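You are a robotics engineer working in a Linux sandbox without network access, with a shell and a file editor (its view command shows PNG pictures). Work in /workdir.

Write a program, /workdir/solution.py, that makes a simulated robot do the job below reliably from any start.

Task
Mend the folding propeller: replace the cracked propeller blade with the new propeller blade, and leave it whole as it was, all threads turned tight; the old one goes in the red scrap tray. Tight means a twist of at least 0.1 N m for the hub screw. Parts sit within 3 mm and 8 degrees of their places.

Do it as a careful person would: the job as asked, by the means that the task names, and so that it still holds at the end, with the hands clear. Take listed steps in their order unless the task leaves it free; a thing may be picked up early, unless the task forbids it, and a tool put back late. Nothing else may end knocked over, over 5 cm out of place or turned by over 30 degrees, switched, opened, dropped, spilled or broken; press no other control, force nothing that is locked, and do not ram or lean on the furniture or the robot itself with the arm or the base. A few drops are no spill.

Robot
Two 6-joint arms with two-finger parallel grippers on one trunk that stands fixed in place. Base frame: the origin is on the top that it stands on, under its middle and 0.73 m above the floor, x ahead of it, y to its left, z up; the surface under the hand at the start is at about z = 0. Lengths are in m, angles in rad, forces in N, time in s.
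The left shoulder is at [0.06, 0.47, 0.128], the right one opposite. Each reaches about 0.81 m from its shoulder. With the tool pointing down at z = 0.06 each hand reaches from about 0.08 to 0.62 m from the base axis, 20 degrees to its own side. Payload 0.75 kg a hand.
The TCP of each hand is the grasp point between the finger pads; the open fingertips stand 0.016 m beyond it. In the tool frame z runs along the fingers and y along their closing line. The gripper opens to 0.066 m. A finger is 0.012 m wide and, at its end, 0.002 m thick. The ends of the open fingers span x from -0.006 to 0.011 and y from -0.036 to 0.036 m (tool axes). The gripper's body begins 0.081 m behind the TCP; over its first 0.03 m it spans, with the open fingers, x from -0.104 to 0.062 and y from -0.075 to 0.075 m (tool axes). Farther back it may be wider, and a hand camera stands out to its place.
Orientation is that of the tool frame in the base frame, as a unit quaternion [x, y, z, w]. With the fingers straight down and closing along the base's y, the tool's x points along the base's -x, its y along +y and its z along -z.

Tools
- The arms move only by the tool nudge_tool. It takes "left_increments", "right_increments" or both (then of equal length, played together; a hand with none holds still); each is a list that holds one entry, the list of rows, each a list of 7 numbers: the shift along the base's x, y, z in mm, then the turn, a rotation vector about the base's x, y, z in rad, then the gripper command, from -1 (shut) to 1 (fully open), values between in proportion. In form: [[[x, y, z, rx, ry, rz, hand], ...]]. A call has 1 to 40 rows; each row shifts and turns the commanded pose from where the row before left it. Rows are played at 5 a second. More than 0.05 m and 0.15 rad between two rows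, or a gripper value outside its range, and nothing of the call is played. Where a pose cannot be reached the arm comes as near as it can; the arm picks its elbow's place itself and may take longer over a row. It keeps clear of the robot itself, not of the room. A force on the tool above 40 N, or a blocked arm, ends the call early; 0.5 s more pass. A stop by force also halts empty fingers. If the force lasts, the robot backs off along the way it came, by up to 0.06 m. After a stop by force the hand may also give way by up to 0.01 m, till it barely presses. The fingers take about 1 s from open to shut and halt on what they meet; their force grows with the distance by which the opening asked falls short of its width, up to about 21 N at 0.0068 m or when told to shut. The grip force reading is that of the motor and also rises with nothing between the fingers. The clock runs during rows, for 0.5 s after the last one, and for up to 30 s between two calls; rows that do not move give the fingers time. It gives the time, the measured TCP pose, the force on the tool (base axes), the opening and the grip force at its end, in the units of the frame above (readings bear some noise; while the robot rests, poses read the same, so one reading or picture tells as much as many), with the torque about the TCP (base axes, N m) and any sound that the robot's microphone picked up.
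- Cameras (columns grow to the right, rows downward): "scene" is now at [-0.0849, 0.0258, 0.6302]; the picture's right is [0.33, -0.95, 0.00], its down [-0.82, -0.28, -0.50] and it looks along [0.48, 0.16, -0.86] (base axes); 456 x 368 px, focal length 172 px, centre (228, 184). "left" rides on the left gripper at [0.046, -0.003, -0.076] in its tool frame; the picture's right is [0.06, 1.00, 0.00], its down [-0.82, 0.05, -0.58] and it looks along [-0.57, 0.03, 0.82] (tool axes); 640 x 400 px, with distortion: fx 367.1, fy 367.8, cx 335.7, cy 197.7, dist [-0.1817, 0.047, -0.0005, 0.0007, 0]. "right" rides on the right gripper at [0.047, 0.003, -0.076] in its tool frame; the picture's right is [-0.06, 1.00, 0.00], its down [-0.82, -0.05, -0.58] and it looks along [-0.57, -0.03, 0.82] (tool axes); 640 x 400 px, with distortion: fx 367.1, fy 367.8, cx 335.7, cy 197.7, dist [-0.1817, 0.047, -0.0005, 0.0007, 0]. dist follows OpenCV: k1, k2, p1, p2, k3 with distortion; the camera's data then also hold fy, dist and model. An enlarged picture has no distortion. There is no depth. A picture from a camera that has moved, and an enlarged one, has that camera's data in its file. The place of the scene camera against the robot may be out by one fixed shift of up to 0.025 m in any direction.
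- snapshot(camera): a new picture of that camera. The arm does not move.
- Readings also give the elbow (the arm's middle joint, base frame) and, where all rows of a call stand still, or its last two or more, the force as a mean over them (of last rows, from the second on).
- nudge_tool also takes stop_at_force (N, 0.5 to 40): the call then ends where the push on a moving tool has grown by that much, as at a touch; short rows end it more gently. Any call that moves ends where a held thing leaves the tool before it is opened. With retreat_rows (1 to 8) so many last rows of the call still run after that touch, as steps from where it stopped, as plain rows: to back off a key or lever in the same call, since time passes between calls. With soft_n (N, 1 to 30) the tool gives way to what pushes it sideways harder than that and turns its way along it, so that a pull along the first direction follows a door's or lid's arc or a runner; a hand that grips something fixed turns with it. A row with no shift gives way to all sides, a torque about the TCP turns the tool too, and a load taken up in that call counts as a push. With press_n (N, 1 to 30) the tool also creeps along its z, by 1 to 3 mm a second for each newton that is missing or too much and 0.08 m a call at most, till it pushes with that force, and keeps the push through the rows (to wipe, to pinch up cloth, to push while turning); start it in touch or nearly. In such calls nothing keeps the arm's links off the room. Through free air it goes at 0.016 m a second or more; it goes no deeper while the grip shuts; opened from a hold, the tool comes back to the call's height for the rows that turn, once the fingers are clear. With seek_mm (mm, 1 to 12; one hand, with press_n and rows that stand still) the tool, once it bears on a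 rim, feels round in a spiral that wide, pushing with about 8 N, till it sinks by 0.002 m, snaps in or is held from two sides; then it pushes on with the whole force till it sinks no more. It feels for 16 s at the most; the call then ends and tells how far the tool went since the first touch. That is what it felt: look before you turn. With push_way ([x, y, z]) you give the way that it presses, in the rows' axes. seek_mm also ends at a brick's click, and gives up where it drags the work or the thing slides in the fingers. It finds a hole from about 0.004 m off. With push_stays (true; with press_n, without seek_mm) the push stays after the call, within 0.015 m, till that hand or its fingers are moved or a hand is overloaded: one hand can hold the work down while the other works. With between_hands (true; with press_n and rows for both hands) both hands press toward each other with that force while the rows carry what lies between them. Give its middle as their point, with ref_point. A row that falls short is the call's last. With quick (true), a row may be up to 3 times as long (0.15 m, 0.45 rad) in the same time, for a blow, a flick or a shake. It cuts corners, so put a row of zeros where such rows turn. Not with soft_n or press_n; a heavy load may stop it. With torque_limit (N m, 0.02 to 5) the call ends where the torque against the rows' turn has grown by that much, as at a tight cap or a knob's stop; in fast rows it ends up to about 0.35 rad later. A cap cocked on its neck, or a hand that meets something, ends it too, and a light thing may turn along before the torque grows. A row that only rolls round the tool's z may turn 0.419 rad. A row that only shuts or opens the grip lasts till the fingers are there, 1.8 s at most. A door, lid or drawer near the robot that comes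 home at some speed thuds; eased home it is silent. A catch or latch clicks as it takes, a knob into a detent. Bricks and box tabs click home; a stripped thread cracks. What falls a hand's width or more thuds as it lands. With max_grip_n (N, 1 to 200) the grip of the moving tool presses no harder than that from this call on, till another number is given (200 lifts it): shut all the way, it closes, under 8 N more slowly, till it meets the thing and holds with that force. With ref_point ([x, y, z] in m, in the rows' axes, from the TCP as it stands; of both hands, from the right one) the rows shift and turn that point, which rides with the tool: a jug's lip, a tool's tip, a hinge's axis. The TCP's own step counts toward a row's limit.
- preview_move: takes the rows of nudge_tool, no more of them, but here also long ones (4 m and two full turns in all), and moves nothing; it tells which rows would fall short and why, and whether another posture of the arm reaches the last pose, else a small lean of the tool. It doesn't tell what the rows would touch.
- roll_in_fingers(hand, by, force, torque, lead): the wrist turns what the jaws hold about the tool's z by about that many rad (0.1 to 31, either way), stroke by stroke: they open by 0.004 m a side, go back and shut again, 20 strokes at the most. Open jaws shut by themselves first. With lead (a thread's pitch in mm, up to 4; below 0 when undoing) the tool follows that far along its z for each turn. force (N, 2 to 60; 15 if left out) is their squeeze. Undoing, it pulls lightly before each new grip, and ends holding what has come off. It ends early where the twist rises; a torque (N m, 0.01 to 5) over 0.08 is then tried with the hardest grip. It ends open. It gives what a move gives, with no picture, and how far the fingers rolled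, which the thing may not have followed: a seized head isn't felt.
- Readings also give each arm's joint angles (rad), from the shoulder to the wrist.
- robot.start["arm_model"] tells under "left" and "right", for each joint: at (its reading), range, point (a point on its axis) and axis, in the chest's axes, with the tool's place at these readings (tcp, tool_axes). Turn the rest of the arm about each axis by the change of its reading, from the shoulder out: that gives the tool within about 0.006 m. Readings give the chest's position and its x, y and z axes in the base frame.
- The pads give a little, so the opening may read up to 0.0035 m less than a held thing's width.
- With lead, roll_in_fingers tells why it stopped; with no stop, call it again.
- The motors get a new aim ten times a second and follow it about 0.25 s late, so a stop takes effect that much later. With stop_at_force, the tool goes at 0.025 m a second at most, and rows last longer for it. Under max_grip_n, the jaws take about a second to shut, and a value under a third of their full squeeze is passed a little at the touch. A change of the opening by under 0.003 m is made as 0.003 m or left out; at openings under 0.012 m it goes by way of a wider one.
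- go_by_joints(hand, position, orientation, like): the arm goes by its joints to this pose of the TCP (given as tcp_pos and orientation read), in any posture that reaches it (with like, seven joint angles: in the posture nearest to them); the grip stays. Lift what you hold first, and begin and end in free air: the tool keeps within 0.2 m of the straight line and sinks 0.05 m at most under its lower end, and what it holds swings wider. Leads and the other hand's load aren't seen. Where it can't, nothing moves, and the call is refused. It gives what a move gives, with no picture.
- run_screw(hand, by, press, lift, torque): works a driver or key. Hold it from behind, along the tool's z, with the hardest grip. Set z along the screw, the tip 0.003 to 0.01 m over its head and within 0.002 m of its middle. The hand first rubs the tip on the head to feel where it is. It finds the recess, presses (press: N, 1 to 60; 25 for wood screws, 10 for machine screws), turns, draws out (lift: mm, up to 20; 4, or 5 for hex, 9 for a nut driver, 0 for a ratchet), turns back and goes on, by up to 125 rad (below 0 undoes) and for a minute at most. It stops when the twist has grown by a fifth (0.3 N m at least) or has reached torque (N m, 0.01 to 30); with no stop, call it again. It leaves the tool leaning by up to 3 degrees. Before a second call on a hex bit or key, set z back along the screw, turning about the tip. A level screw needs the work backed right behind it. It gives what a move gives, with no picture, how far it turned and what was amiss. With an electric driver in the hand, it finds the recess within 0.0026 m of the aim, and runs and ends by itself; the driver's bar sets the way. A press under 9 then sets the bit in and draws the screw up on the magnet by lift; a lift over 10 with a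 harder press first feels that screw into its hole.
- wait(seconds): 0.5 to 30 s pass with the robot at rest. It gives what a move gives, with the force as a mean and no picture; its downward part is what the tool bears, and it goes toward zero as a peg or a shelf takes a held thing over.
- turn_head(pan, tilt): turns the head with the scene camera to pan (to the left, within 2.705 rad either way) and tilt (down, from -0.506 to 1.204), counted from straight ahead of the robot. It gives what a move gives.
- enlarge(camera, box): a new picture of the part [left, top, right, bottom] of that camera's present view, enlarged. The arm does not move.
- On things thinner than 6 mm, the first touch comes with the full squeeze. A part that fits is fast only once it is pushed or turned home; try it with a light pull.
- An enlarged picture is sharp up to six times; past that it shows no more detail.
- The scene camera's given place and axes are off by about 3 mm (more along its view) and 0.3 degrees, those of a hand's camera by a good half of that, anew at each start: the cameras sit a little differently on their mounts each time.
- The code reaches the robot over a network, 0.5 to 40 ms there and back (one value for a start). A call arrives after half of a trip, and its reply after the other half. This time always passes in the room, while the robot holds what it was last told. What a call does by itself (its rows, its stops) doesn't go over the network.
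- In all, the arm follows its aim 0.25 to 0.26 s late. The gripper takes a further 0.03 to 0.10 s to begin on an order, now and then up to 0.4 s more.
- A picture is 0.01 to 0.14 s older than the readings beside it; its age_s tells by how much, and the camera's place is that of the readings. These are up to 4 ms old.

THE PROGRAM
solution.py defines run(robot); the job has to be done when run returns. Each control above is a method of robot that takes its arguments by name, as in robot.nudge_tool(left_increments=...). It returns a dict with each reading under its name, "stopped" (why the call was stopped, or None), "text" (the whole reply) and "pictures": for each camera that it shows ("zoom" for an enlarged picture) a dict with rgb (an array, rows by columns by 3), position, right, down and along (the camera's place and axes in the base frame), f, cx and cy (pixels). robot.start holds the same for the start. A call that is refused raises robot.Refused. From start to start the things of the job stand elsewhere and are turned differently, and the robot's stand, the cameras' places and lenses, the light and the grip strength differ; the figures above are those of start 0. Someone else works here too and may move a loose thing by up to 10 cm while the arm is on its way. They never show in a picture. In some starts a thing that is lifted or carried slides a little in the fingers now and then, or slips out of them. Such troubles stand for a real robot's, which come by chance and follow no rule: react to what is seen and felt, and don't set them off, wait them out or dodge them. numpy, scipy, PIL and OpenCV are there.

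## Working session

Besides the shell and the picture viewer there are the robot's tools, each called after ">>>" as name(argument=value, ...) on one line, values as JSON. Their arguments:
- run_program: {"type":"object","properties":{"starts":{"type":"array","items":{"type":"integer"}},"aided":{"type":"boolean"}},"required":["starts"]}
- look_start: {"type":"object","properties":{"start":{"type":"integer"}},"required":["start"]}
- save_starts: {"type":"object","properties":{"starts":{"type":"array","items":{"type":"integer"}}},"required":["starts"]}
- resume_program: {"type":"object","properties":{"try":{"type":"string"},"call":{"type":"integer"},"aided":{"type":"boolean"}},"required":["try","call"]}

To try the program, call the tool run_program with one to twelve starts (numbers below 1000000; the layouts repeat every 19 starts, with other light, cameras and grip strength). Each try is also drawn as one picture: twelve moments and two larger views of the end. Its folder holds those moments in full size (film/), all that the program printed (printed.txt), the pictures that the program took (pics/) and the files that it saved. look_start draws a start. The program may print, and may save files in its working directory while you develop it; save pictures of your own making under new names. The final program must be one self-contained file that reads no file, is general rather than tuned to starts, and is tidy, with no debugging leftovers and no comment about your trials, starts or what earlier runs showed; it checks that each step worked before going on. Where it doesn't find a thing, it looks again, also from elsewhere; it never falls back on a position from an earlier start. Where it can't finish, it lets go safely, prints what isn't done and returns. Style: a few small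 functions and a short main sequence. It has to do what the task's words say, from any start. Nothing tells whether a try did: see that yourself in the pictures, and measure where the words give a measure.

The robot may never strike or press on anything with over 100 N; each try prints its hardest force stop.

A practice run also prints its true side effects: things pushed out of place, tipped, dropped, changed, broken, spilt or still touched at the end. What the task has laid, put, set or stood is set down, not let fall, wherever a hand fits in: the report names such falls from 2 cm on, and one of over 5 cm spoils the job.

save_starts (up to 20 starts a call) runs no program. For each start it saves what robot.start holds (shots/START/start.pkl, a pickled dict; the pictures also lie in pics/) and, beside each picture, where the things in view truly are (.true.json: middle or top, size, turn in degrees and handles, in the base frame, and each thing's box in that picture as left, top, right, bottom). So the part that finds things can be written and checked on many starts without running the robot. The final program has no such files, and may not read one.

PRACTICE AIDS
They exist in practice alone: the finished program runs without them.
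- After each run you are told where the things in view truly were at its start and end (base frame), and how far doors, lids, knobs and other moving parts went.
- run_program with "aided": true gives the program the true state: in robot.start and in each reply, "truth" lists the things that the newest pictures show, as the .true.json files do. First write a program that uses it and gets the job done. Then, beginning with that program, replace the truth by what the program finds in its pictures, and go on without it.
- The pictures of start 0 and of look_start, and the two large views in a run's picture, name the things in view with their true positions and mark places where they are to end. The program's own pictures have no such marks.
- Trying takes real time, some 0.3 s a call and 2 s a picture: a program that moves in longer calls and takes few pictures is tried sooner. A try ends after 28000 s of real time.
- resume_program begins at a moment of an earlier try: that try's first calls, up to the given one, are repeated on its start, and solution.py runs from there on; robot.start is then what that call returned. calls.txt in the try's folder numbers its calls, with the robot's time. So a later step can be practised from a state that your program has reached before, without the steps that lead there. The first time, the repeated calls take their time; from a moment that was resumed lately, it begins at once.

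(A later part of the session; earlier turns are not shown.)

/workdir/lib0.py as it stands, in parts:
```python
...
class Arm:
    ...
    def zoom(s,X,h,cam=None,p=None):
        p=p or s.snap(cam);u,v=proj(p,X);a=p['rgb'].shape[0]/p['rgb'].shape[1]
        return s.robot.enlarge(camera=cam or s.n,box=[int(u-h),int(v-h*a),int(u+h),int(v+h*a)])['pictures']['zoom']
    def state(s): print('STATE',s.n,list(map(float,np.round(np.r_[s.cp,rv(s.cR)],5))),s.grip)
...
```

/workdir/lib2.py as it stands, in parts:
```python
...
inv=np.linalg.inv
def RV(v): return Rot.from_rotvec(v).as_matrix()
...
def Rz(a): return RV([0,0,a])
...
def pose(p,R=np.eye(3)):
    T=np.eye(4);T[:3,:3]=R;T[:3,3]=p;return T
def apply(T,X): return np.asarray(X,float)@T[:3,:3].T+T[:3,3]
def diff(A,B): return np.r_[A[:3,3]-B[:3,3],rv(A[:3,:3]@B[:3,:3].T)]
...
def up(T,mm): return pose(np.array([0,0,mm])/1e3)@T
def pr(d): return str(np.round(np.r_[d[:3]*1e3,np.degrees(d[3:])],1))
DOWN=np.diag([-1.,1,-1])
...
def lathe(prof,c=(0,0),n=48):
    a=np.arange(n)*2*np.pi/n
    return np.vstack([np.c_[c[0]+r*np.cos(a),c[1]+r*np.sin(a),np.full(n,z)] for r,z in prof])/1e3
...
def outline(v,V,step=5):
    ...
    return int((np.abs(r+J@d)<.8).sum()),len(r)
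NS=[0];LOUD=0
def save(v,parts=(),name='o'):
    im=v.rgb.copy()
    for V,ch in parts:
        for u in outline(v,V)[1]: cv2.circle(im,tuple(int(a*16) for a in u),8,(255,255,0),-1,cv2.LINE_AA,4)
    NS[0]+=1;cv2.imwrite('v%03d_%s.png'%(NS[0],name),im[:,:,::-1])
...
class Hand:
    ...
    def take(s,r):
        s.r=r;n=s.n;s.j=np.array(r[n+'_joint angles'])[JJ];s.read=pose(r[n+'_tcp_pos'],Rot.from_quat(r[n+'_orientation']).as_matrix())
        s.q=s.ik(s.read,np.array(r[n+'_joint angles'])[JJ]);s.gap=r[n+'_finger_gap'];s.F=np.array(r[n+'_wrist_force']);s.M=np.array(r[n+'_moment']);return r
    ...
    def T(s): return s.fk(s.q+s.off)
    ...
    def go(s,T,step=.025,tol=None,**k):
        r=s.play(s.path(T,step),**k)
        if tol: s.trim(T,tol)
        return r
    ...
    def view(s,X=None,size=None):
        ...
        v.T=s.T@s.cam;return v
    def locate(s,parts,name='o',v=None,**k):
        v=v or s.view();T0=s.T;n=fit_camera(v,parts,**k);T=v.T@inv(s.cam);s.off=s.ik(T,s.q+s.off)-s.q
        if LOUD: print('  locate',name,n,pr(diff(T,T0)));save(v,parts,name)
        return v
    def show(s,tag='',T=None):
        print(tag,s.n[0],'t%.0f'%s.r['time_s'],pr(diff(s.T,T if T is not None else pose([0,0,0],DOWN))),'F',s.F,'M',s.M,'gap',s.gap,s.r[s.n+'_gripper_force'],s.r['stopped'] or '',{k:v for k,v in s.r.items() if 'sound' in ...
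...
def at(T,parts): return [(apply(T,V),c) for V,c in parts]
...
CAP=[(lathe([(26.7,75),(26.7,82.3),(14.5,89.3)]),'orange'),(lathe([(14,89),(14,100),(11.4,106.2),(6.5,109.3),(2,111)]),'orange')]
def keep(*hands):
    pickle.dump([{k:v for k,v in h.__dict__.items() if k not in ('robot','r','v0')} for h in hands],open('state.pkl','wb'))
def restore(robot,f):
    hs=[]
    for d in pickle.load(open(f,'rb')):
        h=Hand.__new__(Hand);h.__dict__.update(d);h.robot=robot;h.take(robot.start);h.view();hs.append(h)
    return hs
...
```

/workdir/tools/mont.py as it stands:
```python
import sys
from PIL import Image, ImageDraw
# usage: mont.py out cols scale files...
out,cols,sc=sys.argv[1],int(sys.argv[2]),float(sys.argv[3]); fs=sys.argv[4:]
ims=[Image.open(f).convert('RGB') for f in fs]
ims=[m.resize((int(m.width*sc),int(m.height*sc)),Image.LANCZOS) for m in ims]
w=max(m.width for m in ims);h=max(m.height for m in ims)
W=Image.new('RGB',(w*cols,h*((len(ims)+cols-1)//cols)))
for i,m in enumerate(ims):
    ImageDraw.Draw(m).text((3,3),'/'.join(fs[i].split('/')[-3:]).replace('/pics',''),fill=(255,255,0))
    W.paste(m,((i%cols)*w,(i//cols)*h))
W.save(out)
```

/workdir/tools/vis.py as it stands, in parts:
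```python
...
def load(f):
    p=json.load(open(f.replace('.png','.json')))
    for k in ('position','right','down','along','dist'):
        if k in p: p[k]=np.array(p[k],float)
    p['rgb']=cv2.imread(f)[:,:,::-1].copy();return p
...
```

>>> resume_program(try="runs/031_start0", call=236, aided=true)

```text
start 0: the program crashed; ended at 183 s after 24 calls; force stops 0; side effects: pr driver is still touched; picture: runs/032_start0/film.png
truly, at the start (base frame, m): propeller blade middle [0.305, 0.096, 0.067], turned 90.0 degrees; propeller blade middle [0.125, 0.093, 0.005], turned -66.0 degrees; hub plate middle [0.305, 0.0, 0.08], turned -90.0 degrees; spinner cap middle [0.305, 0.0, 0.094], turned -90.0 degrees; cracked propeller blade middle [0.305, -0.096, 0.067], turned -90.0 degrees; scrap top [0.42, 0.22, 0.004], turned -90.0 degrees; red scrap tray middle [0.42, 0.22, 0.011], turned -90.0 degrees; screw block middle [0.43, 0.017, 0.004], turned -120.0 degrees; propeller leaflet middle [0.589, 0.02, 0.133], turned -89.0 degrees; cross screwdriver middle [0.115, -0.178, 0.015], turned 106.0 degrees; gimbal yoke middle [0.57, -0.33, 0.033], turned -92.0 degrees; camera lens middle [0.41, 0.455, 0.015], turned -90.0 degrees; lens cap middle [0.225, 0.455, 0.006], turned -90.0 degrees
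truly, at the end (base frame, m): propeller blade middle [0.305, 0.096, 0.067], turned 90.0 degrees; propeller blade middle [0.125, 0.093, 0.005], turned -66.0 degrees; hub plate middle [0.305, 0.0, 0.08], turned -90.0 degrees; hub screw middle [0.305, 0.018, 0.073], turned -90.0 degrees; hub screw middle [0.305, -0.018, 0.073], turned -90.0 degrees; spinner cap middle [0.2, -0.109, 0.018], turned -89.0 degrees; cracked propeller blade middle [0.305, -0.096, 0.067], turned -90.0 degrees; scrap top [0.42, 0.22, 0.004], turned -90.0 degrees; cross screwdriver middle [0.307, -0.011, 0.184], turned 56.0 degrees; screw block middle [0.43, 0.017, 0.004], turned -120.0 degrees; lens cap middle [0.225, 0.455, 0.006], turned -90.0 degrees; red scrap tray middle [0.42, 0.22, 0.011], turned -90.0 degrees; propeller leaflet middle [0.589, 0.02, 0.133], turned -89.0 degrees; camera lens middle [0.41, 0.455, 0.015], turned -90.0 degrees; large silver thumb nut middle [0.225, 0.53, 0.007], turned -90.0 degrees; survey camera middle [0.41, 0.565, 0.022], turned -90.0 degrees
tip [ 0.0022 -0.0012  0.177 ]
over r t183 [-0.6 -0.6 -1.5  0.2 -0.3  0. ] F [ 6.9 13.7  4.1] M [-0.24 -0.01 -0.01] gap 0.0299 21.2  
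[ 1.117  0.557  0.639 -0.04   1.82   0.091]
Traceback (most recent call last):
  File "solution.py", line 196, in run
    r=R.take(robot.run_screw(hand='right',by=3,press=10,torque=tq));R.show('run',T);print(tq,r['text'].split('head pan')[1][20:],yaw());save(R.view(apply(R.T,aim),30))
             ~~~~~~~~~~~~~~~^^^^^^^^^^^^^^^^^^^^^^^^^^^^^^^^^^^^^^
Refused: null is not a number from 0 to 20
```

```bash
cd /workdir && python tools/mont.py /tmp/m.png 4 0.5 runs/032_start0/v00*.png
```

```text
(no output)
```

View /tmp/m.png

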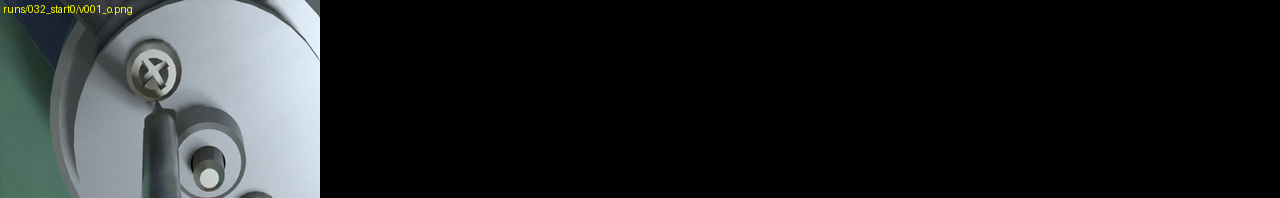

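```bash
cd /workdir && python - <<'E'
s=open('lib2.py').read()
s=s.replace("NS=[0];LOUD=0","""def search(v,parts,mm,step=2):
    X=np.vstack([V for V,c in parts]).mean(0);z=apply(inv(v.T),X)[2];px=int(mm/1e3/z*v.f[0]);step=max(1,px//40)
    g=np.arange(-px,px+1,step);score=np.zeros((len(g),len(g)))
    for V,ch in parts:
        x,u,n=outline(v,V);im=cv2.GaussianBlur(v.ch['light' if ch=='any' else ch],(0,0),.7*step+.3)
        gy,gx=[np.pad(a,px+1) for a in np.gradient(im)];w=np.hypot(gx,gy)+.02/step;gx/=w;gy/=w
        for (a,b),(nx,ny) in zip(np.round(u).astype(int)+1,n):
            k=np.s_[b:b+2*px+1:step,a:a+2*px+1:step];d=-(gx[k]*nx+gy[k]*ny)
            score+=d**4 if ch=='any' else np.maximum(d,0)**4
    i,j=np.unravel_index(score.argmax(),score.shape)
    v.T=v.T@pose([-g[j]*z/v.f[0],-g[i]*z/v.f[1],0]);return score.max()
NS=[0];LOUD=0""")
s=s.replace("v=v or s.view();T0=s.T;n=fit_camera","v=v or s.view();T0=s.T\n        if mm: search(v,parts,mm)\n        n=fit_camera").replace("def locate(s,parts,name='o',v=None,**k)","def locate(s,parts,name='o',v=None,mm=0,**k)")
s=s.replace("def keep(","HUB=[(lathe([(27,72),(27,75.3),(26.3,76)]),'any'),(lathe([(7.5,76),(7.5,87.5)]),'any'),(lathe([(3,88),(3,98)]),'any')]+[(lathe([(5.25,76),(5.25,78.7),(4.4,80)],(0,y)),'any') for y in (-18,18)]\ndef keep(")
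open('lib2.py','w').write(s)
E
tail -3 runs/032_start0/calls.txt
cat > e.py <<'E'
def run(robot):
    L,R=restore(robot,'/workdir/runs/032_start0/state.pkl')
    def yaw(): return [t['yaw'] for t in robot.snapshot(camera='right')['truth'] if t['name']=='hub screw']
    aim=np.array([0,0,.177]);tip=np.array([.0022,-.0012,.177])
    H=pose([.305,0,0]);M=at(H,HUB)
    def S(y,z,yaw,lean):
        return pose(apply(H,[0,y/1e3,z/1e3]),RV(np.array([-.88,.47,0])*-lean)@Rz(yaw)@DOWN)@pose(-tip)
    def look():
        T0=R.T;v=R.locate(M,v=R.view(apply(R.T,aim),50),mm=15,reaches=(6,4,3,2),sig=(.004,.002));save(v,M);print(pr(diff(R.T,T0)))
    R.go(up(R.T,8));look();T=S(-18,92,1.,.06);R.go(T,tol=1);look();T=S(-18,86,1.,.06);R.go(T,tol=1);look();R.show('over',T);print(R.j)
    keep(L,R)
    for tq in (.05,.08,.1,.13,.16,.2):
        r=R.take(robot.run_screw(hand='right',by=3,press=10,lift=4,torque=tq));R.show('run',T);print(tq,r['text'].split('head pan')[1][20:],yaw());save(R.view(apply(R.T,aim),30))
E
cat lib2.py e.py > solution.py
```

```text
257 182.5 s nudge_tool
258 183.2 s nudge_tool
259 183.2 s enlarge
```

>>> resume_program(try="runs/032_start0", call=259, aided=true)

```text
start 0: the program ran to its end; ended at 248 s after 31 calls; force stops 0; side effects: none; picture: runs/033_start0/film.png
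truly, at the start (base frame, m): propeller blade middle [0.305, 0.096, 0.067], turned 90.0 degrees; propeller blade middle [0.125, 0.093, 0.005], turned -66.0 degrees; hub plate middle [0.305, 0.0, 0.08], turned -90.0 degrees; spinner cap middle [0.305, 0.0, 0.094], turned -90.0 degrees; cracked propeller blade middle [0.305, -0.096, 0.067], turned -90.0 degrees; scrap top [0.42, 0.22, 0.004], turned -90.0 degrees; red scrap tray middle [0.42, 0.22, 0.011], turned -90.0 degrees; screw block middle [0.43, 0.017, 0.004], turned -120.0 degrees; propeller leaflet middle [0.589, 0.02, 0.133], turned -89.0 degrees; cross screwdriver middle [0.115, -0.178, 0.015], turned 106.0 degrees; gimbal yoke middle [0.57, -0.33, 0.033], turned -92.0 degrees; camera lens middle [0.41, 0.455, 0.015], turned -90.0 degrees; lens cap middle [0.225, 0.455, 0.006], turned -90.0 degrees
truly, at the end (base frame, m): propeller blade middle [0.305, 0.096, 0.067], turned 90.0 degrees; propeller blade middle [0.125, 0.093, 0.005], turned -66.0 degrees; hub plate middle [0.305, 0.0, 0.08], turned -90.0 degrees; hub screw middle [0.305, 0.018, 0.073], turned -90.0 degrees; hub screw middle [0.305, -0.018, 0.073], turned -90.0 degrees; spinner cap middle [0.2, -0.109, 0.018], turned -89.0 degrees; cracked propeller blade middle [0.305, -0.096, 0.067], turned -90.0 degrees; scrap top [0.42, 0.22, 0.004], turned -90.0 degrees; cross screwdriver middle [0.194, 0.017, 0.016], turned -67.0 degrees; screw block middle [0.43, 0.017, 0.004], turned -120.0 degrees; lens cap middle [0.225, 0.455, 0.006], turned -90.0 degrees; propeller leaflet middle [0.589, 0.02, 0.133], turned -89.0 degrees; red scrap tray middle [0.42, 0.22, 0.011], turned -90.0 degrees; camera lens middle [0.41, 0.455, 0.015], turned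 -90.0 degrees; large silver thumb nut middle [0.225, 0.53, 0.007], turned -90.0 degrees; survey camera middle [0.41, 0.565, 0.022], turned -90.0 degrees
[0.3 2.1 1.2 0.  0.1 0.1]
[ 1.2  0.9 -0.1 -0.   0.1  0.1]
[ 0.4  0.7  0.1 -0.   0.1  0.1]
over r t190 [ 0.6  0.4 -0.2  0.3 -0.1  0.1] F [ 1.   1.  -4.1] M [-0.29  0.26  0.02] gap 0.0299 20.9  
[ 1.114  0.552  0.649 -0.037  1.815  0.086]
run r t217 [ 21.5  -4.   -8.4  14.3  -4.3 -79.1] F [ 5.5 12.   8. ] M [-0.28  0.13 -0.1 ] gap 0.0292 20.5 the bit has left its recess 
0.05 urned: 0.401
stopped: the bit has left its recess [-90.0, -90.0]
run r t236 [  9.8  -5.2 -18.   14.9  16.5  56.7] F [ 0.1  0.7 -2.5] M [ 0.43 -0.14 -0.18] gap 0.0288 20.7 the arm was blocked; the commanded pose is now the measured one 
0.08 tops so far: 1
stopped: the arm was blocked; the commanded pose is now the measured one
turned: 0.0 [-90.0, -90.0]
run r t248 [-18.   12.4 -87.4  22.3  -5.7  48.4] F [ -8.3 -11.3  -4. ] M [ 0.23 -0.3  -0.06] gap 0.0 15.6 the held thing left the tool; the commanded pose is now the measured one 
0.1 tops so far: 1
stopped: the held thing left the tool; the commanded pose is now the measured one
turned: 0.0 [-90.0, -90.0]
run r t248 [-18.   12.4 -87.4  22.3  -5.7  48.4] F [ -7.4 -12.5  -5. ] M [ 0.22 -0.32 -0.03] gap 0.0 15.1 shut, and nothing is held 
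0.13 tops so far: 1
turned: 0.0
stopped: shut, and nothing is held [-90.0, -90.0]
run r t248 [-18.   12.4 -87.4  22.3  -5.7  48.4] F [ -7.9 -12.   -4.9] M [ 0.24 -0.34 -0.09] gap 0.0 14.7 shut, and nothing is held 
0.16 tops so far: 1
turned: 0.0
stopped: shut, and nothing is held [-90.0, -90.0]
run r t248 [-18.   12.4 -87.4  22.3  -5.7  48.4] F [ -6.6 -12.9  -5. ] M [ 0.26 -0.33 -0.05] gap 0.0 15.1 shut, and nothing is held 
0.2 tops so far: 1
turned: 0.0
stopped: shut, and nothing is held [-90.0, -90.0]
```

```bash
cd /workdir && python tools/mont.py /tmp/m.png 3 0.6 runs/033_start0/v00*.png
```

```text
(no output)
```

View /tmp/m.png

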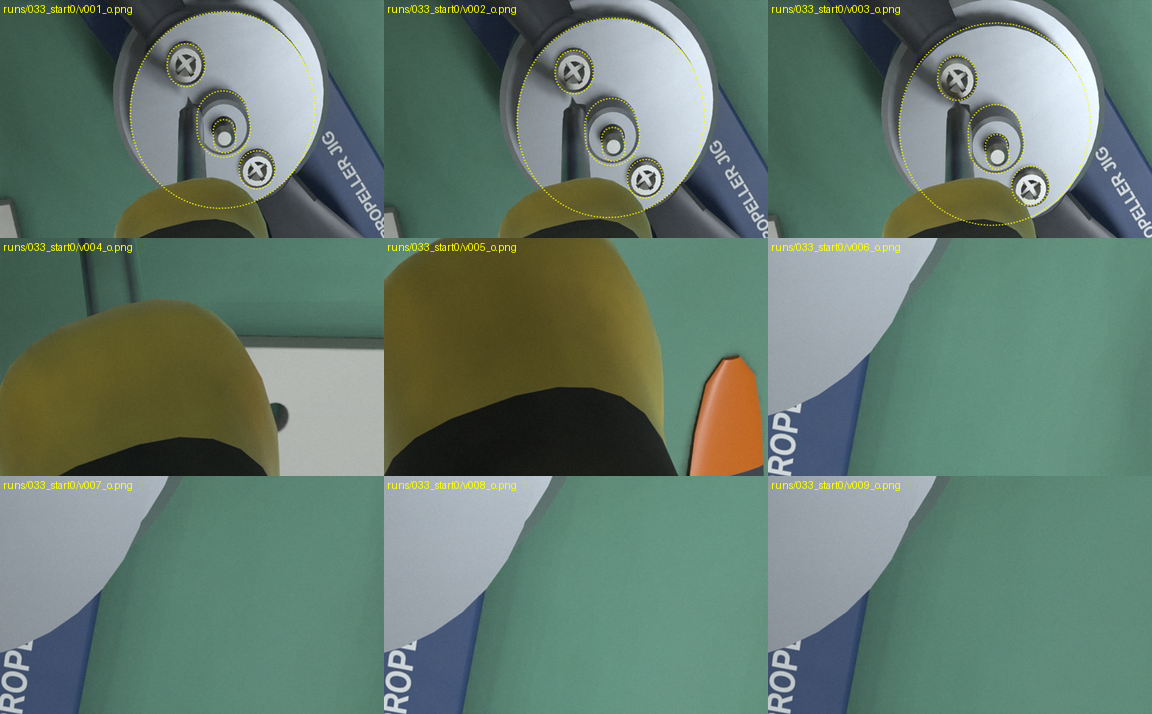

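```bash
cd /workdir
ls runs/031_start0/pics runs/032_start0/pics runs/033_start0/pics | grep zoom.png | tr '\n' ' '
python - <<'E'
import cv2,glob,json,numpy as np
out=[]
for f in sorted(glob.glob('/workdir/runs/03[13]_start0/pics/*zoom.png'))[:6]:
    im=cv2.imread(f);j=json.load(open(f[:-3]+'json'));print(f[-28:],im.shape,j['f'],j['cx'],j['cy'],j.get('age_s'))
    out.append(cv2.resize(im[120:330,260:380],None,fx=2,fy=2,interpolation=cv2.INTER_CUBIC))
cv2.imwrite('/tmp/m.png',np.hstack(out))
E
```

```text
266_zoom.png 269_zoom.png 272_zoom.png 274_zoom.png 277_zoom.png 299_zoom.png 300_zoom.png 304_zoom.png 309_zoom.png 314_zoom.png 318_zoom.png 322_zoom.png 325_zoom.png 328_zoom.png 331_zoom.png 334_zoom.png 031_start0/pics/266_zoom.png (397, 640, 3) 1474.6 323.3 843.3 0.016
031_start0/pics/269_zoom.png (397, 640, 3) 1474.6 323.3 843.3 0.033
031_start0/pics/272_zoom.png (397, 640, 3) 1474.6 323.3 843.3 0.03
033_start0/pics/300_zoom.png (397, 640, 3) 2439.3 329.0 1326.1 0.042
033_start0/pics/304_zoom.png (397, 640, 3) 1474.6 323.3 843.3 0.034
033_start0/pics/309_zoom.png (397, 640, 3) 1474.6 323.3 843.3 0.016
```

View /tmp/m.png

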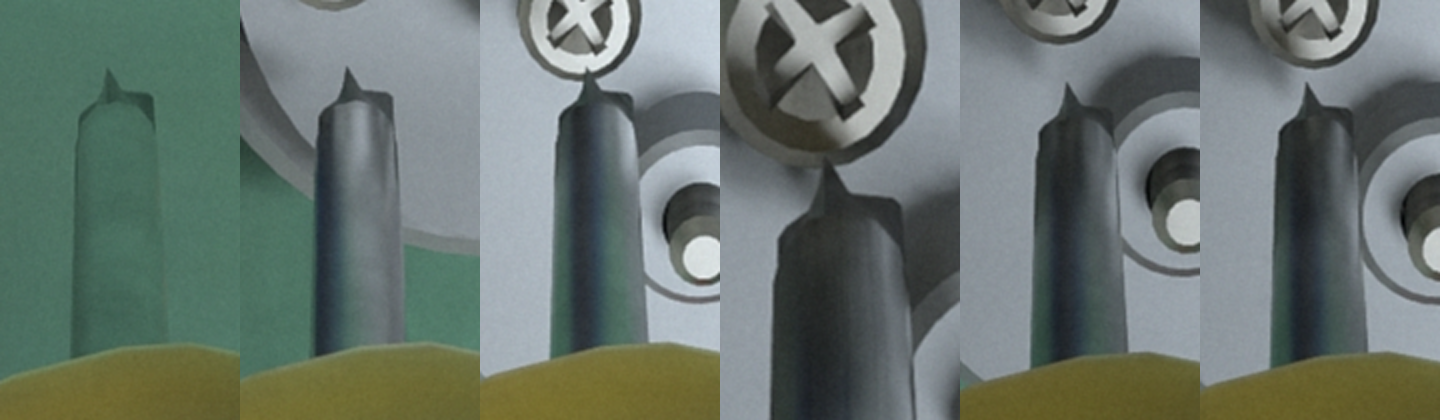

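```bash
cd /workdir; wc lib2.py e.py; ls runs | tail -5
```

```text
  198   576 11949 lib2.py
   13    31   924 e.py
  211   607 12873 total
029_start0
030_start0
031_start0
032_start0
033_start0
```

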